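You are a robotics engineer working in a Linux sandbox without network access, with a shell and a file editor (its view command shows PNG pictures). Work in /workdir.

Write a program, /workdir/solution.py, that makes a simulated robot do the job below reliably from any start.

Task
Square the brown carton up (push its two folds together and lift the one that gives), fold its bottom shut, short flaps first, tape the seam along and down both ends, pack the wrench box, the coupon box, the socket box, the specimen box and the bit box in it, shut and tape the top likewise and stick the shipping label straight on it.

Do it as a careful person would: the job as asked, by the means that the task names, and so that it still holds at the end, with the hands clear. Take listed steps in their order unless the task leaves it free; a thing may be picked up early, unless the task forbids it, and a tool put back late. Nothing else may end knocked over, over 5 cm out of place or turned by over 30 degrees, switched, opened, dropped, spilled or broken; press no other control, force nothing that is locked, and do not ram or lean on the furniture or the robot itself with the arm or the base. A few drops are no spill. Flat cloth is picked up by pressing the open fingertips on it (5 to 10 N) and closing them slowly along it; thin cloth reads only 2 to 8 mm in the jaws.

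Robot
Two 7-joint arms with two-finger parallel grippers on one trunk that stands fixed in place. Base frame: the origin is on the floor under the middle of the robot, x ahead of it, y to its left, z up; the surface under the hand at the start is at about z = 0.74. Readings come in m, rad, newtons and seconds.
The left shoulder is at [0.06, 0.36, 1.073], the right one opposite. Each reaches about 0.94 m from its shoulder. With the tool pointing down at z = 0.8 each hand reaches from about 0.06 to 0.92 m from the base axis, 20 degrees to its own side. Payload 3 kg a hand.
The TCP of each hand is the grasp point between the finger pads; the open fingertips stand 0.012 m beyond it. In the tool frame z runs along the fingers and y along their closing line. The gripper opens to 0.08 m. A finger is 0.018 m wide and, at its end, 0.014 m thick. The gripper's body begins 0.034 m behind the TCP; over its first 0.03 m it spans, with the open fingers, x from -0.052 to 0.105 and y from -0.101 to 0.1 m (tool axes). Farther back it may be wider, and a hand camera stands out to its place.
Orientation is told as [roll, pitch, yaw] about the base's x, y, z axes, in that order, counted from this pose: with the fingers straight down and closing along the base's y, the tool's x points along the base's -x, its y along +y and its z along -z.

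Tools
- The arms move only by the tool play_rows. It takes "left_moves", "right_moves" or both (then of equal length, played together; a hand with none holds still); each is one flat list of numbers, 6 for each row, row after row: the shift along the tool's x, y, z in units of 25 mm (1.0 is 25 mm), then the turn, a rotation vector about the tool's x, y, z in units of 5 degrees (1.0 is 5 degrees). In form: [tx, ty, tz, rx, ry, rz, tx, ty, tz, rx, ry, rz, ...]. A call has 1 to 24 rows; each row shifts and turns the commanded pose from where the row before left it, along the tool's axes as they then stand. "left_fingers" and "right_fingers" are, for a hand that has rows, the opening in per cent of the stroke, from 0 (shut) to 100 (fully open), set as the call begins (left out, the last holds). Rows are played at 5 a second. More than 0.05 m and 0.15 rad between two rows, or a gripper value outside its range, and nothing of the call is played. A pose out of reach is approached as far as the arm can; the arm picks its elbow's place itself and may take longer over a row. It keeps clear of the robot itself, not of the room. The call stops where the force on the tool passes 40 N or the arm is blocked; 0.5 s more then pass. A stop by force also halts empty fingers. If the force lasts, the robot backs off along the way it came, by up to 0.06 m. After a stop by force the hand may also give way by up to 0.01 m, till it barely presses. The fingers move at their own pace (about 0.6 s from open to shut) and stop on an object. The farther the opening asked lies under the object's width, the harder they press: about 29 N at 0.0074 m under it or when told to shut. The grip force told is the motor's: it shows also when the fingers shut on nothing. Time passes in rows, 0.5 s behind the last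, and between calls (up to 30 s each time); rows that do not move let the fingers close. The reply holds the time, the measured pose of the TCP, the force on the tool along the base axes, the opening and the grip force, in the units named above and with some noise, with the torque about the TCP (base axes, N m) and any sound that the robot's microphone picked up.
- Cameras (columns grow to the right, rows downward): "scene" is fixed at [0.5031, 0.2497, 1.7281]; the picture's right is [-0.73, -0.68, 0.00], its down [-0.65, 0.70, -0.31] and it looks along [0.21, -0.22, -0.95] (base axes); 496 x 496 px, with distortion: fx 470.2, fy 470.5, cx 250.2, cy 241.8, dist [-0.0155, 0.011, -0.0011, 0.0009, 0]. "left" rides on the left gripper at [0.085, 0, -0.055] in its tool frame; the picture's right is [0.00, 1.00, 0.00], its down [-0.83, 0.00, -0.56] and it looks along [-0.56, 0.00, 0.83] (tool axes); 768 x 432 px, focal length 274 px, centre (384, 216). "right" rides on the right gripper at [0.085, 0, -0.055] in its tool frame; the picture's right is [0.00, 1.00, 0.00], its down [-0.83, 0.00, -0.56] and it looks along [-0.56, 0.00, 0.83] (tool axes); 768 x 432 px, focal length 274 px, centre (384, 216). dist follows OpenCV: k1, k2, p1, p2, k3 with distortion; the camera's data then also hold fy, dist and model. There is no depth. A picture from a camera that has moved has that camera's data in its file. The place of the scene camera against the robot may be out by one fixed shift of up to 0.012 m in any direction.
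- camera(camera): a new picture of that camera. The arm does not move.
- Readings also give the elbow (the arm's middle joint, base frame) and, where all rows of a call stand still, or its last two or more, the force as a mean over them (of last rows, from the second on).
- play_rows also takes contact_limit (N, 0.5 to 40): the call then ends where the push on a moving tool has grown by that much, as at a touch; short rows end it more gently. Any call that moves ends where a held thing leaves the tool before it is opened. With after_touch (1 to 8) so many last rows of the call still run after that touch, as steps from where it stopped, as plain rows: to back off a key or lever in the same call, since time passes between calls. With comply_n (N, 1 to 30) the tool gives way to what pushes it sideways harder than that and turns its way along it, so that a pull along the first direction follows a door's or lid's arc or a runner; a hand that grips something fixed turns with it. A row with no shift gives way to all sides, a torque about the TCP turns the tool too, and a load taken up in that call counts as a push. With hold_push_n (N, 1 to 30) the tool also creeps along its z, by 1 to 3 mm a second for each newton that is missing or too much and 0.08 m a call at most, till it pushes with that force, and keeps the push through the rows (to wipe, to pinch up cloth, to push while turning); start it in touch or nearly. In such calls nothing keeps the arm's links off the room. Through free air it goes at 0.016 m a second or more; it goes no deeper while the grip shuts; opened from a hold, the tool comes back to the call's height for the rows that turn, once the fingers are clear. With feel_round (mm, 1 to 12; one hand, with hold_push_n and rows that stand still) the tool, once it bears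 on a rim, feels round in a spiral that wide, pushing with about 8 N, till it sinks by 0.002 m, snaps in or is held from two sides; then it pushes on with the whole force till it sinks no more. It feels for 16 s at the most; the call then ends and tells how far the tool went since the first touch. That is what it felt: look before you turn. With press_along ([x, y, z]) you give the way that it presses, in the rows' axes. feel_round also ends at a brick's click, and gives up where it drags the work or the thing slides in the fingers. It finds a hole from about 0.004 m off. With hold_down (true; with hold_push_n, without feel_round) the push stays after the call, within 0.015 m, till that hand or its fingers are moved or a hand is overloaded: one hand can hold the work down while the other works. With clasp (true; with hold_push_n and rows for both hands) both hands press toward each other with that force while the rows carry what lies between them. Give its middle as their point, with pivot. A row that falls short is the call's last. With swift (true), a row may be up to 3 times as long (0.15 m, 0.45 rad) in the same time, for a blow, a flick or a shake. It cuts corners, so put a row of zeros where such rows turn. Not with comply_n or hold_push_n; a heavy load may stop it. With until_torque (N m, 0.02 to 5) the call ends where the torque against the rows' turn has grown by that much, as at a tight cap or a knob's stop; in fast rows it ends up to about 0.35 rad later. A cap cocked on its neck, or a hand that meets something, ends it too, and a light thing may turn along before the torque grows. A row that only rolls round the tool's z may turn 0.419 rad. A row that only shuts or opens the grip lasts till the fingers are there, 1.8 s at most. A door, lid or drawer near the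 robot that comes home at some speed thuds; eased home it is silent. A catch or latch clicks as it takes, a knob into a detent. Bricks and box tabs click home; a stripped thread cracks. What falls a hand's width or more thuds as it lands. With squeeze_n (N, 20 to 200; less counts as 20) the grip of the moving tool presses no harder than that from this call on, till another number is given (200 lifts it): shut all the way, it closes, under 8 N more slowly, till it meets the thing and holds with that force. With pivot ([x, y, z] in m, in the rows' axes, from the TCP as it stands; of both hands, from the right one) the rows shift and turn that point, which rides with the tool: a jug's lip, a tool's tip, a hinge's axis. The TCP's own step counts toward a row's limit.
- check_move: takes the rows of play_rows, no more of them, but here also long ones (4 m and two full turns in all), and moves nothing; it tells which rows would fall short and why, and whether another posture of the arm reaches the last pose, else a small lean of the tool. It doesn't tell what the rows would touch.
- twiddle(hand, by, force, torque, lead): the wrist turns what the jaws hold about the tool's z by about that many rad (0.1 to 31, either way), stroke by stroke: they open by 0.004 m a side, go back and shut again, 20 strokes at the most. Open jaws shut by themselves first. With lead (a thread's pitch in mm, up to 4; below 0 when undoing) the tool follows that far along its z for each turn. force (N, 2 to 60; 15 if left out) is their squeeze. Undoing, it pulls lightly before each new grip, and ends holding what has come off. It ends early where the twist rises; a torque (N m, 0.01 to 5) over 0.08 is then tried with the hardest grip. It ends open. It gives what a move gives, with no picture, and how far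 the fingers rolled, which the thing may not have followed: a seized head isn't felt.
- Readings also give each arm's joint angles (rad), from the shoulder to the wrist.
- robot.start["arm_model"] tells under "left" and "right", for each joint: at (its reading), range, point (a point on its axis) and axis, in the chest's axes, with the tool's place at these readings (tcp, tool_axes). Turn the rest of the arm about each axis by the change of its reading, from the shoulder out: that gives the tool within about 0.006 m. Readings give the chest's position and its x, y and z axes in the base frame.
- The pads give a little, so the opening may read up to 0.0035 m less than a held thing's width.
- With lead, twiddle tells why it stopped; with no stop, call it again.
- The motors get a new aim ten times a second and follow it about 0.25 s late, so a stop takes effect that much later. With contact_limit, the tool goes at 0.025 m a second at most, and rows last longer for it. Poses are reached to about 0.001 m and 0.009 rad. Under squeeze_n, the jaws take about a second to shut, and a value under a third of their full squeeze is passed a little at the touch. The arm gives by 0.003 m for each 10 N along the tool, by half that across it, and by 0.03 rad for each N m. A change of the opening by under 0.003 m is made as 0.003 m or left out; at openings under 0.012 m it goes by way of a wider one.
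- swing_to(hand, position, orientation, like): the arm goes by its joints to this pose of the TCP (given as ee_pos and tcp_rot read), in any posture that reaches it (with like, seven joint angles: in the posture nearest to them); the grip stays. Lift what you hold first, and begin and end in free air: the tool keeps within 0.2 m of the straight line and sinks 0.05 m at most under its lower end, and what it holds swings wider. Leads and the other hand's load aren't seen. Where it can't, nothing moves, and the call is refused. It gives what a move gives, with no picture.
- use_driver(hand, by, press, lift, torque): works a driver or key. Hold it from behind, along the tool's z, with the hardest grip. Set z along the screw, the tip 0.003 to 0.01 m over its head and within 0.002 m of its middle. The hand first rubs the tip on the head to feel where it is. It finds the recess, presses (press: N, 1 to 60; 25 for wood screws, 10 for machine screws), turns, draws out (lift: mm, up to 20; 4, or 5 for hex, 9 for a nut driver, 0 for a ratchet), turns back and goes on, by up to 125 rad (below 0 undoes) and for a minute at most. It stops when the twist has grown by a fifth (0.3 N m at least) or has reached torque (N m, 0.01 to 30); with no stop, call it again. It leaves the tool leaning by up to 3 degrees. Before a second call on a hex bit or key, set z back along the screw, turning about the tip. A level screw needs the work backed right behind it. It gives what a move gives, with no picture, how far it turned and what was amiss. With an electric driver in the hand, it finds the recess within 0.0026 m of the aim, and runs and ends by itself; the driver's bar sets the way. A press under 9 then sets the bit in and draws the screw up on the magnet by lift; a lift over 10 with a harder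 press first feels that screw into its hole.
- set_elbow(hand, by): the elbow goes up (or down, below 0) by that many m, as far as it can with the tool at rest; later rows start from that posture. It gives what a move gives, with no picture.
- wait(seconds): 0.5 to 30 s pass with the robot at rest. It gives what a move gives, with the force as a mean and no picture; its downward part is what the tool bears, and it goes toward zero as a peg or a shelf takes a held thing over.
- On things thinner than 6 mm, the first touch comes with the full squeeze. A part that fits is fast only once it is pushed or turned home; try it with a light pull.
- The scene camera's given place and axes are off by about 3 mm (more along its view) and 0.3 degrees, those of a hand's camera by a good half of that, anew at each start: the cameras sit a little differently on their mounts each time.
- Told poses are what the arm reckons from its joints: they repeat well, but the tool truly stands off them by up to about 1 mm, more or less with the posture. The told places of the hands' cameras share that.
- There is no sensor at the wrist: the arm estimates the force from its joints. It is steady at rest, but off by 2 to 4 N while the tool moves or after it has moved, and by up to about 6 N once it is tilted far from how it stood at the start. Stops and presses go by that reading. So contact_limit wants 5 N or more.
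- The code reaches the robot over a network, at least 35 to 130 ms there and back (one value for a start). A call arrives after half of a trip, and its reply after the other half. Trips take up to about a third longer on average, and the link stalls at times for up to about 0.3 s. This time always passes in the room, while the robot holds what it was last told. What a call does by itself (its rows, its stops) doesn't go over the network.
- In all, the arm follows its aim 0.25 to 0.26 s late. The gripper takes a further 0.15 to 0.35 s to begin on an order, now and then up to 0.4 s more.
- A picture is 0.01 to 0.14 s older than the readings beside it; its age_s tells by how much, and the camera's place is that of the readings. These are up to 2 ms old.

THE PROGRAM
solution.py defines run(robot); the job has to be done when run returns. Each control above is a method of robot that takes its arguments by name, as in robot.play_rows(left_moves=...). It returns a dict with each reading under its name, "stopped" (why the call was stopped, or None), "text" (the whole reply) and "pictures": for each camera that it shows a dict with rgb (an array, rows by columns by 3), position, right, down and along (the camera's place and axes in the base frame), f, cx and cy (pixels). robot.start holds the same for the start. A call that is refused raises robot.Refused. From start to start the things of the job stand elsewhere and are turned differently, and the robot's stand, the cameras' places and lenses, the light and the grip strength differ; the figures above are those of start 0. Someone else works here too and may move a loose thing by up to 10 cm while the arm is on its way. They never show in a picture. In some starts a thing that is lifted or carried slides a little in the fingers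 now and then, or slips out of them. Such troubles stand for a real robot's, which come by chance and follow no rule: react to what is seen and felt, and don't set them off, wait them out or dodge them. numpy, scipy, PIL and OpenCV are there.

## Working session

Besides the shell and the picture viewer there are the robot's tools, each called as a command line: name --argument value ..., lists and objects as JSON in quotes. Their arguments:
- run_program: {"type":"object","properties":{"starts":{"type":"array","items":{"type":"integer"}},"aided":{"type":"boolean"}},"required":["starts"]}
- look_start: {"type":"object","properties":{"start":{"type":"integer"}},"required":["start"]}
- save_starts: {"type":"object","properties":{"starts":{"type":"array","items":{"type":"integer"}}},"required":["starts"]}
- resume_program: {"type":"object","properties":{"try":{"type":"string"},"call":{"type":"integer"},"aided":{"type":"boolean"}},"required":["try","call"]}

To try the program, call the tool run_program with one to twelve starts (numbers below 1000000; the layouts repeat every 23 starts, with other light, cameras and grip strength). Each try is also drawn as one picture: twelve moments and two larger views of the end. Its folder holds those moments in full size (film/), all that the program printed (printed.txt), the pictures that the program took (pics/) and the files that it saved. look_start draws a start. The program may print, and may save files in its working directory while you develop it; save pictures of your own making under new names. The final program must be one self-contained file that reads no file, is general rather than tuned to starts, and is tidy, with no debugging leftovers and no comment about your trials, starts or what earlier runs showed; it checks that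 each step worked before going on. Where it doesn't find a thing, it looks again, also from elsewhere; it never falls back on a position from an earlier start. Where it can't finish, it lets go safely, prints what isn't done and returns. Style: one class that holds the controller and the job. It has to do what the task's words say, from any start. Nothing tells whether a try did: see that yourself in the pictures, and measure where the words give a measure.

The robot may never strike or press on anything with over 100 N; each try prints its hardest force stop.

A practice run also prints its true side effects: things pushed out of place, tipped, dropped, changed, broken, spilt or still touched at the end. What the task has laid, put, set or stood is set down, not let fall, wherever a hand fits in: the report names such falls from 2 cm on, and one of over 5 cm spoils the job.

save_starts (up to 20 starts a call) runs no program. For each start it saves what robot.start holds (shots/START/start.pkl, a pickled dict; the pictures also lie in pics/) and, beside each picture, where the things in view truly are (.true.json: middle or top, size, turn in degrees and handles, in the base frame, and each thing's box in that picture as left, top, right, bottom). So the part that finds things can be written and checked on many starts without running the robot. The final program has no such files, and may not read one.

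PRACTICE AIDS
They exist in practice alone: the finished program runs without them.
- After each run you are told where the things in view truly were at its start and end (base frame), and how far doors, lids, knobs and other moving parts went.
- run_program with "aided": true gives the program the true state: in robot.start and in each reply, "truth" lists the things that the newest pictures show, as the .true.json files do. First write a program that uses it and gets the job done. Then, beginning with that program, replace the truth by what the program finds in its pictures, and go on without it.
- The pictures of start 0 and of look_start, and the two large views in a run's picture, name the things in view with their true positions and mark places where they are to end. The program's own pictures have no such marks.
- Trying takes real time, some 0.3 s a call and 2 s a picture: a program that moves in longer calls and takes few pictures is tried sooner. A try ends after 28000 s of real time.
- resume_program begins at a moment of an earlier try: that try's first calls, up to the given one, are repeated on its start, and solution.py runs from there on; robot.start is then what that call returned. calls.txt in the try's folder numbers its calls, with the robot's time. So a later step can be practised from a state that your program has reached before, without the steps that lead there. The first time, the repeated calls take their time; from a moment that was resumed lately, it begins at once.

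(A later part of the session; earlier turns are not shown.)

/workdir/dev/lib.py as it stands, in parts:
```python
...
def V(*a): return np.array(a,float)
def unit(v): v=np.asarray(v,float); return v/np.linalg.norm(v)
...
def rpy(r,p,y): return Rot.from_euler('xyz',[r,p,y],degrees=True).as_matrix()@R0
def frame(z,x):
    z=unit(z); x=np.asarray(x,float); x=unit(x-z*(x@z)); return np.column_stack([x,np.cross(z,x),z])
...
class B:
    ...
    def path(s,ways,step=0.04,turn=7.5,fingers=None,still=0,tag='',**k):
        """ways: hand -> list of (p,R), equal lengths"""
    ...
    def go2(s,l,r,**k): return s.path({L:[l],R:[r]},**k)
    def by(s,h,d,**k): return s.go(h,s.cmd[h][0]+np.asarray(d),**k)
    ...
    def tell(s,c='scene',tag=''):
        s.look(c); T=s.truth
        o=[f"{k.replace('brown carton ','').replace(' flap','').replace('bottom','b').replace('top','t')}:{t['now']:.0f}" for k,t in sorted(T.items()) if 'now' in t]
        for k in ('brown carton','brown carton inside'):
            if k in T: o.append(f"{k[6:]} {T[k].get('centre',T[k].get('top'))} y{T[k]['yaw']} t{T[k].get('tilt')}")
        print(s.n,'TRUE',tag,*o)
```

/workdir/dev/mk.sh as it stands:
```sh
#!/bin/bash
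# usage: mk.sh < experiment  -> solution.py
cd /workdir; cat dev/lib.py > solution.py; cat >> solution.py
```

resume_program --try "009_start9" --call 31 --aided true

```text
start 9: the program ran to its end; ended at 113 s after 17 calls; force stops 0; side effects: none; picture: runs/011_start9/film.png
truly, at the start (base frame, m): brown carton middle [0.72, -0.01, 0.742], turned -90.0 degrees; wrench box middle [0.755, 0.295, 0.751], turned 1.0 degrees; brown carton inside top [0.678, -0.01, 0.818], turned -90.0 degrees; coupon box middle [0.71, 0.195, 0.752], turned -92.0 degrees; socket box middle [0.625, 0.195, 0.756], turned -87.0 degrees; specimen box middle [0.79, 0.195, 0.755], turned -86.0 degrees; bit box middle [0.87, 0.195, 0.754], turned -93.0 degrees; shipping label middle [0.893, -0.345, 0.815], turned -90.0 degrees; brown carton back bottom flap middle [0.634, -0.16, 0.751], turned to 0.0 degrees (shut 90.0, open 0.0); brown carton back wall middle [0.72, -0.16, 0.751], turned to 178.0 degrees (shut 90.0, open 0.0); brown carton left bottom flap middle [0.638, 0.02, 0.748], turned to 0.0 degrees (shut 90.0, open 0.0); brown carton front bottom flap middle [0.634, -0.01, 0.742], turned to 0.0 degrees (shut 90.0, open 0.0); brown carton left wall middle [0.72, 0.02, 0.748], turned to 2.0 degrees (shut 90.0, open 0.0); brown carton back top flap middle [0.806, -0.16, 0.751], turned to 0.0 degrees (shut 90.0, open 0.0)
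truly, at the end (base frame, m): brown carton middle [0.72, -0.045, 0.742], turned -90.0 degrees; wrench box middle [0.755, 0.295, 0.751], turned 1.0 degrees; coupon box middle [0.71, 0.195, 0.752], turned -92.0 degrees; socket box middle [0.625, 0.195, 0.756], turned -87.0 degrees; specimen box middle [0.79, 0.195, 0.755], turned -86.0 degrees; bit box middle [0.87, 0.195, 0.754], turned -93.0 degrees; shipping label middle [0.893, -0.345, 0.815], turned -90.0 degrees; brown carton back wall middle [0.72, -0.049, 0.895], turned to 91.5 degrees (shut 90.0, open 0.0); brown carton right wall middle [0.719, -0.154, 0.819], turned to 88.5 degrees (shut 90.0, open 0.0); brown carton right top flap middle [0.802, -0.154, 0.818], turned to -0.0 degrees (shut 90.0, open 0.0); brown carton back top flap middle [0.806, -0.049, 0.895], turned to 0.0 degrees (shut 90.0, open 0.0); brown carton right bottom flap middle [0.637, -0.153, 0.818], turned to -0.0 degrees (shut 90.0, open 0.0); brown carton back bottom flap middle [0.633, -0.048, 0.895], turned to 0.0 degrees (shut 90.0, open 0.0); brown carton left wall middle [0.72, 0.06, 0.819], turned to 88.5 degrees (shut 90.0, open 0.0); brown carton left top flap middle [0.803, 0.06, 0.819], turned to 0.0 degrees (shut 90.0, open 0.0); brown carton left bottom flap middle [0.638, 0.06, 0.819], turned to 0.0 degrees (shut 90.0, open 0.0)
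truly, parts that move: brown carton back bottom flap turns from 90 (shut) to 0 (open) degrees: 0 at the start, 0 to 0 on the way, 0 at the end; brown carton back wall turns from 90 (shut) to 0 (open) degrees: 178 at the start, 44.9 to 178 on the way, 91.5 at the end; brown carton left bottom flap turns from 90 (shut) to 0 (open) degrees: 0 at the start, 0 to 0 on the way, 0 at the end; brown carton front bottom flap turns from 90 (shut) to 0 (open) degrees: 0 at the start, 0 to 0.1 on the way, 0.1 at the end; brown carton left wall turns from 90 (shut) to 0 (open) degrees: 2 at the start, 2 to 135.1 on the way, 88.5 at the end; brown carton back top flap turns from 90 (shut) to 0 (open) degrees: 0 at the start, 0 to 0 on the way, 0 at the end; brown carton right wall turns from 90 (shut) to 0 (open) degrees: 106.8 at the start, 88.5 to 135.1 on the way, 88.5 at the end; brown carton right top flap turns from 90 (shut) to 0 (open) degrees: -0 at the start, -0 to -0 on the way, -0 at the end
2 TRUE  back b:0 back t:0 back wall:58 front t:0 left b:0 left t:0 left wall:122 right b:-0 right t:-0 right wall:122
[1.9 2.3 6.6]
4 TRUE  back b:0 back t:0 back wall:45 front b:0 front t:0 left wall:135 right b:-0 right t:-0 right wall:135 carton inside [0.678, -0.043, 0.818] y-90.0 tNone
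[ 1.3 -2.7 10.4]
6 TRUE  back b:0 back t:0 back wall:45 front b:0 front t:0 left wall:135 right b:-0 right t:-0 right wall:135 carton inside [0.681, -0.033, 0.818] y-90.0 tNone
[ -3.9 -11.7  34. ]
8 TRUE  back b:0 back t:0 back wall:68 left b:0 left t:0 left wall:112 right b:-0 right t:-0 right wall:112
[-0.5  0.3  3.4]
10 TRUE  back b:0 back t:0 back wall:92 front t:0 left b:0 left t:0 left wall:88 right b:-0 right t:-0 right wall:88
13 TRUE free back b:0 back t:0 back wall:92 front t:0 left b:0 left t:0 left wall:88 right b:-0 right t:-0 right wall:88
15 TRUE free back b:0 back t:0 back wall:92 front t:0 left b:0 left t:0 left wall:88 right b:-0 right t:-0 right wall:88
17 TRUE free back b:0 back t:0 back wall:92 front t:0 left b:0 left t:0 left wall:88 right b:-0 right t:-0 right wall:88
```

```bash
cd /workdir; cat > dev/sq.py <<'E'
TAB=0.74
def tip(x,y,z,side,t):
    t=np.radians(t); Q=frame(V(0,-side*np.sin(t),-np.cos(t)),side*Y)
    return V(x,y,z)-Q@V(-0.009,0,0.012),Q
def sc(a): return np.sin(np.radians(a)),np.cos(np.radians(a))
def square(b,x,A):
    C=A-0.36; tl,tr=7,10
    b.go2(tip(x,A+0.01,0.83,1,tl),tip(x,C-0.012,0.83,-1,tr),fingers={L:0.05,R:0.05})
    b.go2(tip(x,A+0.01,0.743,1,tl),tip(x,C-0.012,0.748,-1,tr),step=0.02,still=2)
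    b.go2(tip(x,A-0.003,0.743,1,tl),tip(x,C+0.003,0.748,-1,tr),step=0.005,still=2)
    b.go2(tip(x,A-0.003,0.760,1,tl),tip(x,C+0.003,0.748,-1,tr),step=0.005,still=2)
    b.go2(tip(x,A-0.008,0.765,1,tl),tip(x,C+0.008,0.748,-1,tr),step=0.002,still=2)
    b.tell(R)
    def state(phi,press):
        s,c=sc(phi); yc=C+0.004+0.13*np.clip((phi-15)/75,0,1)
        pr=tip(x,yc,0.743,-1,tr)
        pts=[pr[0]+pr[1]@V(*p) for p in ((-0.05,0,-0.045),(-0.05,0,-0.08))]
        Cy=max([yc+0.003*s]+[p[1]+(0.0035-(p[2]-0.7435)*c)/s for p in pts])
        a=V(0,Cy+0.15+0.21*c,0.7435+0.21*s); d=unit(V(0,Cy,0.7435)-a); a=a+d*press
        return tip(x,a[1],a[2],1,tl+13*np.clip((phi-20)/70,0,1)),pr,Cy
    for a0,a1,p0,p1 in ((8,20,0.014,0.009),(20,50,0.009,0.005),(50,70,0.005,0.004),(70,92,0.004,0.003)):
        n=int((a1-a0)/2.5)+1; S=[state(a,p) for a,p in zip(np.linspace(a0,a1,n)[1:],np.linspace(p0,p1,n)[1:])]
        b.path({L:[s[0] for s in S],R:[s[1] for s in S]},still=2); b.tell(R)
    Cy=S[-1][2]
    b.path({R:[(b.cmd[R][0]+V(0,-0.03,0.02),b.cmd[R][1]),(b.cmd[R][0]+V(0,-0.22,0.12),b.cmd[R][1])]})
    def top(phi,dz):
        s,c=sc(phi); return tip(x,Cy+0.15+0.21*c-0.002,0.7435+0.21*s+dz,1,20)
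    for a0,a1,z0,z1 in ((92,115,-0.002,0.001),(115,130,0.001,0.004),(130,134,0.004,0.004),(134,137,0.004,0.004),(137,110,0.005,0.006),(110,88,0.006,0.014)):
        n=int(abs(a1-a0)/2)+2
        b.path({L:[top(a,z) for a,z in zip(np.linspace(a0,a1,n)[1:],np.linspace(z0,z1,n)[1:])]},still=2); b.tell(R)
    b.by(L,V(0,0.02,0.04)); b.tell()
E
(cat dev/sq.py; cat <<'E'
def run(robot):
    b=B(robot)
    D=rpy(0,0,0)
    pl,pr=V(0.72,0.04,0.7625),V(0.72,-0.21,0.7645)
    b.go2((pl+0.05*Z,D),(pr+0.05*Z,D),fingers={L:0.04,R:0.04})
    b.go2((pl-0.003*Z,D),(pr-0.003*Z,D),step=0.01,still=2); b.tell(L)
    d=V(-0.04,-0.01,-0.003)
    b.go2((pl+d,D),(pr+d,D),step=0.01,still=2)
    b.go2((pl+0.1*Z+d+0.05*Y,D),(pr+0.1*Z+d-0.05*Y,D)); b.tell()
    c=b.truth['brown carton']['centre'] if 'brown carton' in b.truth else (0.68,-0.02)
    square(b,c[0],c[1]+0.105)
E
) | dev/mk.sh
```

```text
(no output)
```

run_program --starts '[9]' --aided true

```text
start 9: the program ran to its end; ended at 47 s after 35 calls; force stops 3, the hardest at 40 N; side effects: none; picture: runs/012_start9/film.png
truly, at the start (base frame, m): brown carton middle [0.72, -0.01, 0.742], turned -90.0 degrees; wrench box middle [0.755, 0.295, 0.751], turned 1.0 degrees; brown carton inside top [0.678, -0.01, 0.818], turned -90.0 degrees; coupon box middle [0.71, 0.195, 0.752], turned -92.0 degrees; socket box middle [0.625, 0.195, 0.756], turned -87.0 degrees; specimen box middle [0.79, 0.195, 0.755], turned -86.0 degrees; bit box middle [0.87, 0.195, 0.754], turned -93.0 degrees; shipping label middle [0.893, -0.345, 0.815], turned -90.0 degrees; brown carton back bottom flap middle [0.634, -0.16, 0.751], turned to 0.0 degrees (shut 90.0, open 0.0); brown carton back wall middle [0.72, -0.16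, 0.751], turned to 178.0 degrees (shut 90.0, open 0.0); brown carton left bottom flap middle [0.638, 0.02, 0.748], turned to 0.0 degrees (shut 90.0, open 0.0); brown carton front bottom flap middle [0.634, -0.01, 0.742], turned to 0.0 degrees (shut 90.0, open 0.0); brown carton left wall middle [0.72, 0.02, 0.748], turned to 2.0 degrees (shut 90.0, open 0.0); brown carton back top flap middle [0.806, -0.16, 0.751], turned to 0.0 degrees (shut 90.0, open 0.0)
truly, at the end (base frame, m): brown carton middle [0.684, 0.002, 0.742], turned -90.0 degrees; wrench box middle [0.755, 0.295, 0.751], turned 1.0 degrees; brown carton inside top [0.642, 0.002, 0.819], turned -90.0 degrees; coupon box middle [0.71, 0.195, 0.752], turned -92.0 degrees; socket box middle [0.625, 0.195, 0.756], turned -87.0 degrees; specimen box middle [0.79, 0.195, 0.755], turned -86.0 degrees; bit box middle [0.87, 0.195, 0.754], turned -93.0 degrees; shipping label middle [0.893, -0.345, 0.815], turned -90.0 degrees; red tape gun middle [0.744, -0.476, 0.769], turned 10.0 degrees; brown carton left wall middle [0.684, 0.035, 0.764], turned to 14.4 degrees (shut 90.0, open 0.0); brown carton left bottom flap middle [0.602, 0.035, 0.764], turned to 0.2 degrees (shut 90.0, open 0.0); brown carton left top flap middle [0.767, 0.034, 0.764], turned to 0.2 degrees (shut 90.0, open 0.0); label feeder middle [0.926, -0.345, 0.777], turned -90.0 degrees; brown carton right wall middle [0.684, -0.177, 0.761], turned to 14.4 degrees (shut 90.0, open 0.0); brown carton front bottom flap middle [0.598, 0.002, 0.742], turned to -0.0 degrees (shut 90.0, open 0.0); brown carton front top flap middle [0.77, 0.002, 0.742], turned to -0.0 degrees (shut 90.0, open 0.0)
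truly, parts that move: brown carton back bottom flap turns from 90 (shut) to 0 (open) degrees: 0 at the start, 0 to 0 on the way, 0 at the end; brown carton back wall turns from 90 (shut) to 0 (open) degrees: 178 at the start, 129.5 to 178 on the way, 165.6 at the end; brown carton left bottom flap turns from 90 (shut) to 0 (open) degrees: 0 at the start, 0 to 0.2 on the way, 0.2 at the end; brown carton front bottom flap turns from 90 (shut) to 0 (open) degrees: 0 at the start, 0 to 0 on the way, -0 at the end; brown carton left wall turns from 90 (shut) to 0 (open) degrees: 2 at the start, 2 to 50.5 on the way, 14.4 at the end; brown carton back top flap turns from 90 (shut) to 0 (open) degrees: 0 at the start, 0 to 0 on the way, 0 at the end; brown carton left top flap turns from 90 (shut) to 0 (open) degrees: 0 at the start, 0 to 0.2 on the way, 0.2 at the end; brown carton front top flap turns from 90 (shut) to 0 (open) degrees: 0 at the start, 0 to 0.1 on the way, -0 at the end
0 right t:1 right wall:40 carton [0.682, 0.004, 0.815] y-90.0 t41 carton inside [0.641, -0.048, 0.873] y-90.0 tNone
19  l e[0.9 34.6 -40.8] 6.8d F[-0.3 3.6 0.4] g50.0 r e[2.2 -71.3 0.9] 0.9d F[-3.0 -1.8 8.1] g50.4 stops so far: 3, the hardest at 40 N stopped in row 3 (right hand): the force on the tool passed its limit at 40 N (the readings are from after the stop); the commanded pose is now the measured one
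20 TRUE  back t:0 back wall:130 left b:0 left t:0 left wall:50 right b:0 right t:1 right wall:50 carton [0.684, 0.008, 0.824] y-90.0 t51 carton inside [0.642, -0.052, 0.873] y-90.0 tNone
21  r e[1.0 0.9 -0.7] 0.2d F[0.4 -0.9 2.6] g50.0 heard: thud stops so far: 3, the hardest at 40 N
22  l e[1.1 0.7 -1.6] 0.1d F[-0.5 1.2 -0.1] g50.0 stops so far: 3, the hardest at 40 N
23 TRUE  back b:0 back t:0 back wall:166 front b:-0 left b:0 left t:0 left wall:14 carton [0.684, 0.002, 0.742] y-90.0 t0 carton inside [0.642, 0.002, 0.819] y-90.0 tNone
24  l e[1.3 0.7 -1.5] 0.2d F[0.1 1.7 0.0] g50.0 stops so far: 3, the hardest at 40 N
25 TRUE  back b:0 back t:0 back wall:166 left wall:14 right b:0 right t:0 right wall:14 carton [0.684, 0.002, 0.742] y-90.0 t0 carton inside [0.642, 0.002, 0.819] y-90.0 tNone
26  l e[0.9 0.9 -1.0] 0.2d F[1.1 2.3 0.7] g50.0 stops so far: 3, the hardest at 40 N
27 TRUE  back b:0 back t:0 back wall:166 left wall:14 right b:0 right t:0 right wall:14 carton [0.684, 0.002, 0.742] y-90.0 t0 carton inside [0.642, 0.002, 0.819] y-90.0 tNone
28  l e[0.7 0.5 -1.1] 0.2d F[0.6 1.8 -0.5] g50.0 stops so far: 3, the hardest at 40 N
29 TRUE  back b:0 back t:0 back wall:166 left wall:14 right b:0 right t:0 right wall:14 carton [0.684, 0.002, 0.742] y-90.0 t0 carton inside [0.642, 0.002, 0.819] y-90.0 tNone
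30  l e[0.9 1.3 -1.1] 0.2d F[-0.1 -0.6 -1.2] g50.0 stops so far: 3, the hardest at 40 N
31 TRUE  back b:0 back wall:166 front b:-0 front t:-0 left b:0 left t:0 left wall:14 carton [0.684, 0.002, 0.742] y-90.0 t0 carton inside [0.642, 0.002, 0.819] y-90.0 tNone
32  l e[0.5 0.5 -1.5] 0.1d F[0.8 1.7 -1.4] g50.0 stops so far: 3, the hardest at 40 N
33 TRUE  back wall:166 front b:-0 front t:-0 left b:0 left t:0 left wall:14 carton [0.684, 0.002, 0.742] y-90.0 t0 carton inside [0.642, 0.002, 0.819] y-90.0 tNone
34  l e[0.4 0.6 -2.0] 0.2d F[0.3 1.8 -0.5] g50.0 stops so far: 3, the hardest at 40 N
35 TRUE  front b:-0 front t:-0 left b:0 left t:0 left wall:14 right wall:14 carton [0.684, 0.002, 0.742] y-90.0 t0 carton inside [0.642, 0.002, 0.819] y-90.0 tNone
```

```bash
cd /workdir && cat dev/lib.py && cat dev/sq.py && cat dev/mk.sh && ls runs && cat runs/012_start9/printed.txt | cut -c1-220 | head -120
```

```text
import numpy as np, json
from scipy.spatial.transform import Rotation as Rot
R0=np.diag([-1.,1,-1]); L,R='left','right'
X,Y,Z=np.eye(3)
def V(*a): return np.array(a,float)
def unit(v): v=np.asarray(v,float); return v/np.linalg.norm(v)
def rot(axis,deg): return Rot.from_rotvec(unit(axis)*np.radians(deg)).as_matrix()
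def rpy(r,p,y): return Rot.from_euler('xyz',[r,p,y],degrees=True).as_matrix()@R0
def frame(z,x):
    z=unit(z); x=np.asarray(x,float); x=unit(x-z*(x@z)); return np.column_stack([x,np.cross(z,x),z])
def f3(v,n=3): return '['+' '.join(f'{a:.{n}f}' for a in v)+']'
class B:
    def __init__(s,robot):
        s.r=robot; s.last=robot.start; s.cmd={h:s.pose(h) for h in (L,R)}; s.n=0; s.verbose=True
    def pose(s,h):
        return np.array(s.last[h+'_ee_pos']), Rot.from_euler('xyz',s.last[h+'_tcp_rot']).as_matrix()@R0
    def force(s,h): return np.array(s.last[h+'_contact_force'])
    def gap(s,h): return s.last[h+'_finger_gap']
    def sync(s,*hs):
        for h in hs or (L,R): s.cmd[h]=s.pose(h)
    def path(s,ways,step=0.04,turn=7.5,fingers=None,still=0,tag='',**k):
        """ways: hand -> list of (p,R), equal lengths"""
        rows={h:[] for h in ways}; poses={h:[] for h in ways}; cur={h:s.cmd[h] for h in ways}
        for i in range(len(next(iter(ways.values())))):
            d={h:(np.asarray(w[i][0],float)-cur[h][0],Rot.from_matrix(cur[h][1].T@w[i][1]).as_rotvec()) for h,w in ways.items()}
            n=int(max(1,*[np.ceil(np.linalg.norm(a)/step-1e-6) for a,b in d.values()],*[np.ceil(np.degrees(np.linalg.norm(b))/turn-1e-6) for a,b in d.values()]))
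            for h,(a,b) in d.items():
                p,Q=cur[h]
                for j in range(n):
                    rows[h].append([*(Q.T@a/n/0.025),*(np.degrees(b/n)/5)])
                    p=p+a/n; Q=Q@Rot.from_rotvec(b/n).as_matrix(); poses[h].append((p,Q))
                cur[h]=(p,Q)
        for h in ways:
            rows[h]+=[[0]*6]*still; poses[h]+=[cur[h]]*still
        N=len(next(iter(rows.values())))
        for i in range(0,N,24):
            a={h+'_moves':[float(v) for r in rows[h][i:i+24] for v in r] for h in ways}
            for h,f in (fingers or {}).items(): a[h+'_fingers']=float(np.clip(f/0.0008,0,100))
            s.last=s.r.play_rows(**a,**k); s.n+=1
            for h in ways: s.cmd[h]=poses[h][min(i+24,N)-1]
            extra=[l for l in s.last['text'].split('\n') if not l.startswith(('clock','left_','right_','chest','left joints','right joints'))]
            if s.verbose or extra:
                print(s.n,tag,*[f"{h[0]} e{f3((s.pose(h)[0]-s.cmd[h][0])*1e3,1)} {np.degrees(Rot.from_matrix(s.pose(h)[1]@s.cmd[h][1].T).magnitude()):.1f}d F{f3(s.force(h),1)} g{s.gap(h)*1e3:.1f}" for h in ways],*extra)
            if s.last['stopped'] or any('short' in e or 'reach' in e for e in extra) or 'hold_push_n' in k:
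                s.sync(*ways)
                if s.last['stopped']: return False
        return True
    def go(s,h,p,Q=None,grip=None,**k):
        return s.path({h:[(p,s.cmd[h][1] if Q is None else Q)]},fingers=None if grip is None else {h:grip},**k)
    def go2(s,l,r,**k): return s.path({L:[l],R:[r]},**k)
    def by(s,h,d,**k): return s.go(h,s.cmd[h][0]+np.asarray(d),**k)
    def grip(s,h,w,**k): return s.go(h,s.cmd[h][0],grip=w,**k)
    def swing(s,h,p,Q,like=None):
        a={} if like is None else {'like':[float(v) for v in like]}
        s.last=s.r.swing_to(hand=h,position=[float(v) for v in p],orientation=[float(v) for v in Rot.from_matrix(Q@R0).as_euler('xyz')],**a); s.n+=1; s.sync(h)
        print(s.n,'swing',h,f3((s.pose(h)[0]-p)*1e3,1),s.last[h+'_joint angles'],s.last['stopped'])
    def wait(s,t): s.last=s.r.wait(seconds=t); s.n+=1
    def look(s,c='scene'):
        r=s.r.camera(camera=c); s.n+=1; s.truth={t['name']:t for t in r.get('truth') or []}
        return r['pictures'][c]
    def tell(s,c='scene',tag=''):
        s.look(c); T=s.truth
        o=[f"{k.replace('brown carton ','').replace(' flap','').replace('bottom','b').replace('top','t')}:{t['now']:.0f}" for k,t in sorted(T.items()) if 'now' in t]
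        for k in ('brown carton','brown carton inside'):
            if k in T: o.append(f"{k[6:]} {T[k].get('centre',T[k].get('top'))} y{T[k]['yaw']} t{T[k].get('tilt')}")
        print(s.n,'TRUE',tag,*o)
TAB=0.74
def tip(x,y,z,side,t):
    t=np.radians(t); Q=frame(V(0,-side*np.sin(t),-np.cos(t)),side*Y)
    return V(x,y,z)-Q@V(-0.009,0,0.012),Q
def sc(a): return np.sin(np.radians(a)),np.cos(np.radians(a))
def square(b,x,A):
    C=A-0.36; tl,tr=7,10
    b.go2(tip(x,A+0.01,0.83,1,tl),tip(x,C-0.012,0.83,-1,tr),fingers={L:0.05,R:0.05})
    b.go2(tip(x,A+0.01,0.743,1,tl),tip(x,C-0.012,0.748,-1,tr),step=0.02,still=2)
    b.go2(tip(x,A-0.003,0.743,1,tl),tip(x,C+0.003,0.748,-1,tr),step=0.005,still=2)
    b.go2(tip(x,A-0.003,0.760,1,tl),tip(x,C+0.003,0.748,-1,tr),step=0.005,still=2)
    b.go2(tip(x,A-0.008,0.765,1,tl),tip(x,C+0.008,0.748,-1,tr),step=0.002,still=2)
    b.tell(R)
    def state(phi,press):
        s,c=sc(phi); yc=C+0.004+0.13*np.clip((phi-15)/75,0,1)
        pr=tip(x,yc,0.743,-1,tr)
        pts=[pr[0]+pr[1]@V(*p) for p in ((-0.05,0,-0.045),(-0.05,0,-0.08))]
        Cy=max([yc+0.003*s]+[p[1]+(0.0035-(p[2]-0.7435)*c)/s for p in pts])
        a=V(0,Cy+0.15+0.21*c,0.7435+0.21*s); d=unit(V(0,Cy,0.7435)-a); a=a+d*press
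        return tip(x,a[1],a[2],1,tl+13*np.clip((phi-20)/70,0,1)),pr,Cy
    for a0,a1,p0,p1 in ((8,20,0.014,0.009),(20,50,0.009,0.005),(50,70,0.005,0.004),(70,92,0.004,0.003)):
        n=int((a1-a0)/2.5)+1; S=[state(a,p) for a,p in zip(np.linspace(a0,a1,n)[1:],np.linspace(p0,p1,n)[1:])]
        b.path({L:[s[0] for s in S],R:[s[1] for s in S]},still=2); b.tell(R)
    Cy=S[-1][2]
    b.path({R:[(b.cmd[R][0]+V(0,-0.03,0.02),b.cmd[R][1]),(b.cmd[R][0]+V(0,-0.22,0.12),b.cmd[R][1])]})
    def top(phi,dz):
        s,c=sc(phi); return tip(x,Cy+0.15+0.21*c-0.002,0.7435+0.21*s+dz,1,20)
    for a0,a1,z0,z1 in ((92,115,-0.002,0.001),(115,130,0.001,0.004),(130,134,0.004,0.004),(134,137,0.004,0.004),(137,110,0.005,0.006),(110,88,0.006,0.014)):
        n=int(abs(a1-a0)/2)+2
        b.path({L:[top(a,z) for a,z in zip(np.linspace(a0,a1,n)[1:],np.linspace(z0,z1,n)[1:])]},still=2); b.tell(R)
    b.by(L,V(0,0.02,0.04)); b.tell()
#!/bin/bash
# usage: mk.sh < experiment  -> solution.py
cd /workdir; cat dev/lib.py > solution.py; cat >> solution.py
003_start0
004_start9
005_start9
006_start9
007_start9
008_start9
009_start9
010_start9
011_start9
012_start9
1  l e[1.0 0.4 1.6] 0.0d F[-0.7 -0.1 -0.5] g40.0 r e[0.1 -0.1 1.1] 0.1d F[-0.4 1.3 0.6] g40.0
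2  l e[0.4 0.5 3.0] 0.3d F[-0.9 3.2 5.0] g40.0 r e[0.6 0.6 4.0] 0.2d F[-2.8 -0.3 5.9] g40.0
3 TRUE  back b:0 back t:0 back wall:178 front b:0 front t:0 left b:0 left t:0 left wall:2 carton [0.72, -0.01, 0.742] y-90.0 t0 carton inside [0.678, -0.01, 0.819] y-90.0 tNone
4  l e[1.5 0.8 3.0] 0.4d F[3.6 3.0 3.4] g40.0 r e[2.1 0.6 4.1] 0.3d F[0.0 -1.1 6.5] g40.0
5  l e[0.6 0.1 0.3] 0.0d F[-0.1 1.2 -0.1] g40.0 r e[0.4 -0.3 0.3] 0.1d F[-0.6 1.7 2.3] g40.0
6 TRUE  back b:0 back t:0 back wall:178 front b:0 front t:0 left b:0 left t:0 left wall:2 carton [0.682, -0.02, 0.742] y-90.0 t0 carton inside [0.64, -0.02, 0.818] y-90.0 tNone
7  l e[0.9 0.6 0.9] 0.2d F[-0.3 1.3 -0.7] g50.0 r e[0.8 -0.4 0.3] 0.2d F[0.6 -0.4 0.6] g50.0
8  l e[0.8 0.3 0.6] 0.2d F[0.0 1.1 -0.1] g50.0 r e[0.9 -0.2 -0.5] 0.2d F[2.1 0.6 0.9] g50.0
9  l e[0.6 2.9 0.7] 0.3d F[-0.7 7.5 -0.3] g50.0 r e[0.9 -2.7 -0.3] 0.2d F[-0.6 -5.3 2.2] g50.0
10  l e[0.6 2.8 -0.1] 0.5d F[-0.5 6.9 -1.9] g50.0 r e[0.8 -2.6 -0.7] 0.2d F[-1.0 -4.3 1.6] g50.0
11  l e[1.1 7.0 -0.4] 0.7d F[0.2 14.7 -1.1] g50.0 r e[1.4 -6.9 -0.8] 0.5d F[-0.2 -12.1 2.5] g50.0
12 TRUE  back b:0 back wall:174 left b:0 left t:0 left wall:6 right b:-0 right t:0 right wall:6 carton [0.683, -0.019, 0.753] y-90.0 t5 carton inside [0.642, -0.026, 0.83] y-90.0 tNone
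13  l e[0.7 4.9 0.3] 0.5d F[2.3 8.7 -0.8] g50.0 r e[1.0 -5.9 0.8] 0.4d F[-2.1 -9.5 3.3] g50.0
14 TRUE  back b:0 back wall:168 left b:0 left t:0 left wall:12 right b:-0 right t:1 right wall:12 carton [0.682, -0.017, 0.782] y-90.0 t16 carton inside [0.641, -0.038, 0.856] y-90.0 tNone
15  l e[0.8 9.3 -18.6] 1.7d F[0.5 3.2 0.6] g50.0 r e[1.6 -18.2 1.0] 0.6d F[-2.8 -3.2 3.2] g50.0 stops so far: 1, the hardest at 40 N stopped in row 11 (right hand): the force on the tool passed its limit at 40 N (the rea
16 TRUE  back b:0 back wall:140 left b:0 left t:0 left wall:40 right b:-0 right t:1 right wall:40 carton [0.683, 0.005, 0.813] y-90.0 t40 carton inside [0.641, -0.045, 0.871] y-90.0 tNone
17  l e[0.0 24.6 -49.5] 5.1d F[0.1 4.7 1.4] g50.0 r e[1.5 -52.7 0.9] 0.7d F[-4.0 0.3 4.7] g50.0 stops so far: 2, the hardest at 40 N stopped in row 2 (right hand): the force on the tool passed its limit at 40 N (the read
18 TRUE  back b:0 back wall:140 left b:0 left t:0 left wall:40 right b:-0 right t:1 right wall:40 carton [0.682, 0.004, 0.815] y-90.0 t41 carton inside [0.641, -0.048, 0.873] y-90.0 tNone
19  l e[0.9 34.6 -40.8] 6.8d F[-0.3 3.6 0.4] g50.0 r e[2.2 -71.3 0.9] 0.9d F[-3.0 -1.8 8.1] g50.4 stops so far: 3, the hardest at 40 N stopped in row 3 (right hand): the force on the tool passed its limit at 40 N (the re
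20 TRUE  back t:0 back wall:130 left b:0 left t:0 left wall:50 right b:0 right t:1 right wall:50 carton [0.684, 0.008, 0.824] y-90.0 t51 carton inside [0.642, -0.052, 0.873] y-90.0 tNone
21  r e[1.0 0.9 -0.7] 0.2d F[0.4 -0.9 2.6] g50.0 heard: thud stops so far: 3, the hardest at 40 N
22  l e[1.1 0.7 -1.6] 0.1d F[-0.5 1.2 -0.1] g50.0 stops so far: 3, the hardest at 40 N
23 TRUE  back b:0 back t:0 back wall:166 front b:-0 left b:0 left t:0 left wall:14 carton [0.684, 0.002, 0.742] y-90.0 t0 carton inside [0.642, 0.002, 0.819] y-90.0 tNone
24  l e[1.3 0.7 -1.5] 0.2d F[0.1 1.7 0.0] g50.0 stops so far: 3, the hardest at 40 N
25 TRUE  back b:0 back t:0 back wall:166 left wall:14 right b:0 right t:0 right wall:14 carton [0.684, 0.002, 0.742] y-90.0 t0 carton inside [0.642, 0.002, 0.819] y-90.0 tNone
26  l e[0.9 0.9 -1.0] 0.2d F[1.1 2.3 0.7] g50.0 stops so far: 3, the hardest at 40 N
27 TRUE  back b:0 back t:0 back wall:166 left wall:14 right b:0 right t:0 right wall:14 carton [0.684, 0.002, 0.742] y-90.0 t0 carton inside [0.642, 0.002, 0.819] y-90.0 tNone
28  l e[0.7 0.5 -1.1] 0.2d F[0.6 1.8 -0.5] g50.0 stops so far: 3, the hardest at 40 N
29 TRUE  back b:0 back t:0 back wall:166 left wall:14 right b:0 right t:0 right wall:14 carton [0.684, 0.002, 0.742] y-90.0 t0 carton inside [0.642, 0.002, 0.819] y-90.0 tNone
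30  l e[0.9 1.3 -1.1] 0.2d F[-0.1 -0.6 -1.2] g50.0 stops so far: 3, the hardest at 40 N
31 TRUE  back b:0 back wall:166 front b:-0 front t:-0 left b:0 left t:0 left wall:14 carton [0.684, 0.002, 0.742] y-90.0 t0 carton inside [0.642, 0.002, 0.819] y-90.0 tNone
32  l e[0.5 0.5 -1.5] 0.1d F[0.8 1.7 -1.4] g50.0 stops so far: 3, the hardest at 40 N
33 TRUE  back wall:166 front b:-0 front t:-0 left b:0 left t:0 left wall:14 carton [0.684, 0.002, 0.742] y-90.0 t0 carton inside [0.642, 0.002, 0.819] y-90.0 tNone
34  l e[0.4 0.6 -2.0] 0.2d F[0.3 1.8 -0.5] g50.0 stops so far: 3, the hardest at 40 N
35 TRUE  front b:-0 front t:-0 left b:0 left t:0 left wall:14 right wall:14 carton [0.684, 0.002, 0.742] y-90.0 t0 carton inside [0.642, 0.002, 0.819] y-90.0 tNone
```

```bash
cd /workdir && cat dev/kin.py && cat dev/sheet.py && cat tmp/vis.py && cat tmp/tab.py && tail -40 solution.py
```

```text
import pickle, numpy as np, sys
sys.path.insert(0,'/workdir/dev')
from lib import *
S=pickle.load(open('/workdir/shots/0/start.pkl','rb')); CH=np.array(S['chest position'])
def rodr(a,t):
    K=np.array([[0,-a[2],a[1]],[a[2],0,-a[0]],[-a[1],a[0],0]]); return np.eye(3)+np.sin(t)*K+(1-np.cos(t))*K@K
class Arm:
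    def __init__(s,h):
        m=S['arm_model'][h]; s.at=np.array(m['at']); s.rng=np.array(m['range']); s.pt=np.array(m['point'])+CH
        s.ax=np.array([unit(a) for a in m['axis']]); s.tcp=np.array(m['tcp'])+CH; s.Q=Rot.from_matrix(np.array(m['tool_axes']).T).as_matrix()
    def fk(s,q):
        Q=np.eye(3);t=np.zeros(3);P=[];A=[]
        for i in range(7):
            P.append(Q@s.pt[i]+t);A.append(Q@s.ax[i]);r=rodr(s.ax[i],q[i]-s.at[i]);t=t+Q@(s.pt[i]-r@s.pt[i]);Q=Q@r
        return Q@s.tcp+t,Q@s.Q,np.array(P),np.array(A)
    def ik(s,p,Q,q,it=60,k=0.05):
        q=np.array(q,float);mid=s.rng.mean(1);half=(s.rng[:,1]-s.rng[:,0])/2
        for n in range(it):
            a,Bq,P,A=s.fk(q);e=np.r_[p-a,0.3*Rot.from_matrix(Q@Bq.T).as_rotvec()]
            J=np.vstack([np.cross(A,a-P).T,0.3*A.T]);Ji=J.T@np.linalg.inv(J@J.T+1e-4*np.eye(6))
            g=-((q-mid)/half)**7*(n<it-10)
            d=Ji@e+(np.eye(7)-Ji@J)@g*k*4; d*=min(1,0.2/np.abs(d).max()); q=np.clip(q+d,s.rng[:,0]+0.02,s.rng[:,1]-0.02)
        return q,np.linalg.norm(e)
    def margin(s,q): return np.minimum(q-s.rng[:,0],s.rng[:,1]-q)
    def follow(s,way,q=None,show=True,it=25):
        q=s.at if q is None else q; p0,Q0=s.fk(q)[:2]
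        for p,Q in way:
            rv=Rot.from_matrix(Q0.T@Q).as_rotvec(); n=int(max(1,np.linalg.norm(p-p0)/0.05,np.linalg.norm(rv)/0.2)); worst=0; mm=9
            for j in range(1,n+1):
                q,e=s.ik(p0+(p-p0)*j/n,Q0@Rot.from_rotvec(rv*j/n).as_matrix(),q,it); worst=max(worst,e); mm=min(mm,s.margin(q).min())
            p0,Q0=p,Q
            if show:
                P=s.fk(q)[2]; print(f3(p,2),'q',f3(q,2),f'err {e*1e3:.0f}/{worst*1e3:.0f} marg {s.margin(q).min():.2f}(j{s.margin(q).argmin()+1})/{mm:.2f}','elb',f3(P[3],2),'wr',f3(P[5],2))
        return q
AL,AR=Arm(L),Arm(R); ARM={L:AL,R:AR}
#!/usr/bin/env python3
# sheet.py RUN cols scale sel... ; sel: indices/slices into sorted pictures (without the start's)
import sys,glob
from PIL import Image, ImageDraw
run=sorted(glob.glob(f'/workdir/runs/{sys.argv[1]}*'))[-1] if sys.argv[1]!='last' else sorted(glob.glob('/workdir/runs/*'))[-1]
cols=int(sys.argv[2]); sc=float(sys.argv[3])
fs=sorted(glob.glob(run+'/pics/*.png'),key=lambda f:int(f.split('/')[-1].split('_')[0]))
fs=[f for f in fs if '/000_' not in f]
sel=[]
for a in sys.argv[4:] or [':']:
    if a in('left','right','scene'): fs=[f for f in fs if a in f.split('/')[-1]]; continue
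    if a=='film': fs=sorted(glob.glob(run+'/film/*')); continue
    if a.startswith('n'): sel+=[f for f in fs if int(f.split('/')[-1].split('_')[0])==int(a[1:])]; continue
    sel+=eval(f'fs[{a}]') if ':' in a else [fs[int(a)]]
sel=sel or fs
ims=[]
for f in sel:
    i=Image.open(f).convert('RGB')
    if f.endswith(('left.png','right.png')): i=i.rotate(180)
    i=i.resize((int(i.width*sc),int(i.height*sc)),Image.LANCZOS); ImageDraw.Draw(i).text((3,3),f.split('/')[-1],fill=(255,255,0)); ims.append(i)
rows=[ims[i:i+cols] for i in range(0,len(ims),cols)]
W=Image.new('RGB',(max(sum(i.width for i in r) for r in rows),sum(max(i.height for i in r) for r in rows)))
y=0
for r in rows:
    x=0
    for i in r: W.paste(i,(x,y)); x+=i.width
    y+=max(i.height for i in r)
W.save('/workdir/tmp/m.png'); print(run,len(fs),W.size)
import json, numpy as np, cv2
from PIL import Image, ImageDraw
def load(f):
    d=json.load(open(f.replace('.png','.json')))
    d={k:(np.array(v) if isinstance(v,list) else v) for k,v in d.items()}
    d['rgb']=np.array(Image.open(f).convert('RGB')); return d
def proj(c,P):
    Q=np.asarray(P,float)-c['position']; z=Q@c['along']; x=Q@c['right']/z; y=Q@c['down']/z
    if 'dist' in c:
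        k1,k2,p1,p2,k3=c['dist']; r=x*x+y*y; g=1+k1*r+k2*r*r+k3*r**3
        x,y=x*g+2*p1*x*y+p2*(r+2*x*x),y*g+p1*(r+2*y*y)+2*p2*x*y
    u=np.stack([c['f']*x+c['cx'],c.get('fy',c['f'])*y+c['cy']],-1)
    return np.where((z>0)[...,None],u,-1e4)
def ray(c,u,v):
    return c['along']+c['right']*(u-c['cx'])/c['f']+c['down']*(v-c['cy'])/c.get('fy',c['f'])
def hit(c,u,v,z):
    d=ray(c,u,v); return c['position']+d*(z-c['position'][2])/d[2]
def tri(obs):
    A=np.zeros((3,3));b=np.zeros(3)
    for c,u,v in obs:
        d=ray(c,u,v);d/=np.linalg.norm(d);M=np.eye(3)-np.outer(d,d);A+=M;b+=M@c['position']
    return np.linalg.solve(A,b)
def ortho(c,o,ex,ey,w,h,res,grid=0.01):
    o,ex,ey=map(np.array,(o,ex,ey))
    I,Jj=np.meshgrid(np.arange(int(w/res)),np.arange(int(h/res)))
    P=o+I[...,None]*res*ex+Jj[...,None]*res*ey
    u=proj(c,P).astype(np.float32)
    im=cv2.remap(c['rgb'],u[...,0],u[...,1],cv2.INTER_CUBIC)
    if grid:
        for a in np.arange(0,w,grid):
            for b in np.arange(0,h,grid):
                big=round(a/grid)%5==0 and round(b/grid)%5==0
                cv2.circle(im,(int(round(a/res)),int(round(b/res))),2 if big else 1,(255,255,0) if big else (0,255,255),-1)
    return im
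import json,pickle
def things(i):
    T={}
    for c in ('scene','right','left'):
        for t in json.load(open(f'shots/{i}/pics/000_{c}.true.json'))['things']: T[t['name']]=t
    return T
if __name__=='__main__':
  for n in ['brown carton','brown carton inside','red tape gun','shipping label','wrench box','coupon box','socket box','specimen box','bit box']:
    print(n)
    for i in range(23):
        t=things(i).get(n)
        if t: print(' ',i,t.get('centre',t.get('top')),t['size'],t['yaw'],t.get('handles',''))
  for i in range(23):
    s=pickle.load(open(f'shots/{i}/start.pkl','rb'))
    print(i,s['left_ee_pos'],s['right_ee_pos'],s['left_tcp_rot'],s['right_tcp_rot'],s['chest position'],s['pictures']['scene']['position'],s['pictures']['scene']['f'],s['pictures']['left']['f'])
    t=np.radians(t); Q=frame(V(0,-side*np.sin(t),-np.cos(t)),side*Y)
    return V(x,y,z)-Q@V(-0.009,0,0.012),Q
def sc(a): return np.sin(np.radians(a)),np.cos(np.radians(a))
def square(b,x,A):
    C=A-0.36; tl,tr=7,10
    b.go2(tip(x,A+0.01,0.83,1,tl),tip(x,C-0.012,0.83,-1,tr),fingers={L:0.05,R:0.05})
    b.go2(tip(x,A+0.01,0.743,1,tl),tip(x,C-0.012,0.748,-1,tr),step=0.02,still=2)
    b.go2(tip(x,A-0.003,0.743,1,tl),tip(x,C+0.003,0.748,-1,tr),step=0.005,still=2)
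    b.go2(tip(x,A-0.003,0.760,1,tl),tip(x,C+0.003,0.748,-1,tr),step=0.005,still=2)
    b.go2(tip(x,A-0.008,0.765,1,tl),tip(x,C+0.008,0.748,-1,tr),step=0.002,still=2)
    b.tell(R)
    def state(phi,press):
        s,c=sc(phi); yc=C+0.004+0.13*np.clip((phi-15)/75,0,1)
        pr=tip(x,yc,0.743,-1,tr)
        pts=[pr[0]+pr[1]@V(*p) for p in ((-0.05,0,-0.045),(-0.05,0,-0.08))]
        Cy=max([yc+0.003*s]+[p[1]+(0.0035-(p[2]-0.7435)*c)/s for p in pts])
        a=V(0,Cy+0.15+0.21*c,0.7435+0.21*s); d=unit(V(0,Cy,0.7435)-a); a=a+d*press
        return tip(x,a[1],a[2],1,tl+13*np.clip((phi-20)/70,0,1)),pr,Cy
    for a0,a1,p0,p1 in ((8,20,0.014,0.009),(20,50,0.009,0.005),(50,70,0.005,0.004),(70,92,0.004,0.003)):
        n=int((a1-a0)/2.5)+1; S=[state(a,p) for a,p in zip(np.linspace(a0,a1,n)[1:],np.linspace(p0,p1,n)[1:])]
        b.path({L:[s[0] for s in S],R:[s[1] for s in S]},still=2); b.tell(R)
    Cy=S[-1][2]
    b.path({R:[(b.cmd[R][0]+V(0,-0.03,0.02),b.cmd[R][1]),(b.cmd[R][0]+V(0,-0.22,0.12),b.cmd[R][1])]})
    def top(phi,dz):
        s,c=sc(phi); return tip(x,Cy+0.15+0.21*c-0.002,0.7435+0.21*s+dz,1,20)
    for a0,a1,z0,z1 in ((92,115,-0.002,0.001),(115,130,0.001,0.004),(130,134,0.004,0.004),(134,137,0.004,0.004),(137,110,0.005,0.006),(110,88,0.006,0.014)):
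        n=int(abs(a1-a0)/2)+2
        b.path({L:[top(a,z) for a,z in zip(np.linspace(a0,a1,n)[1:],np.linspace(z0,z1,n)[1:])]},still=2); b.tell(R)
    b.by(L,V(0,0.02,0.04)); b.tell()
def run(robot):
    b=B(robot)
    D=rpy(0,0,0)
    pl,pr=V(0.72,0.04,0.7625),V(0.72,-0.21,0.7645)
    b.go2((pl+0.05*Z,D),(pr+0.05*Z,D),fingers={L:0.04,R:0.04})
    b.go2((pl-0.003*Z,D),(pr-0.003*Z,D),step=0.01,still=2); b.tell(L)
    d=V(-0.04,-0.01,-0.003)
    b.go2((pl+d,D),(pr+d,D),step=0.01,still=2)
    b.go2((pl+0.1*Z+d+0.05*Y,D),(pr+0.1*Z+d-0.05*Y,D)); b.tell()
    c=b.truth['brown carton']['centre'] if 'brown carton' in b.truth else (0.68,-0.02)
    square(b,c[0],c[1]+0.105)
```

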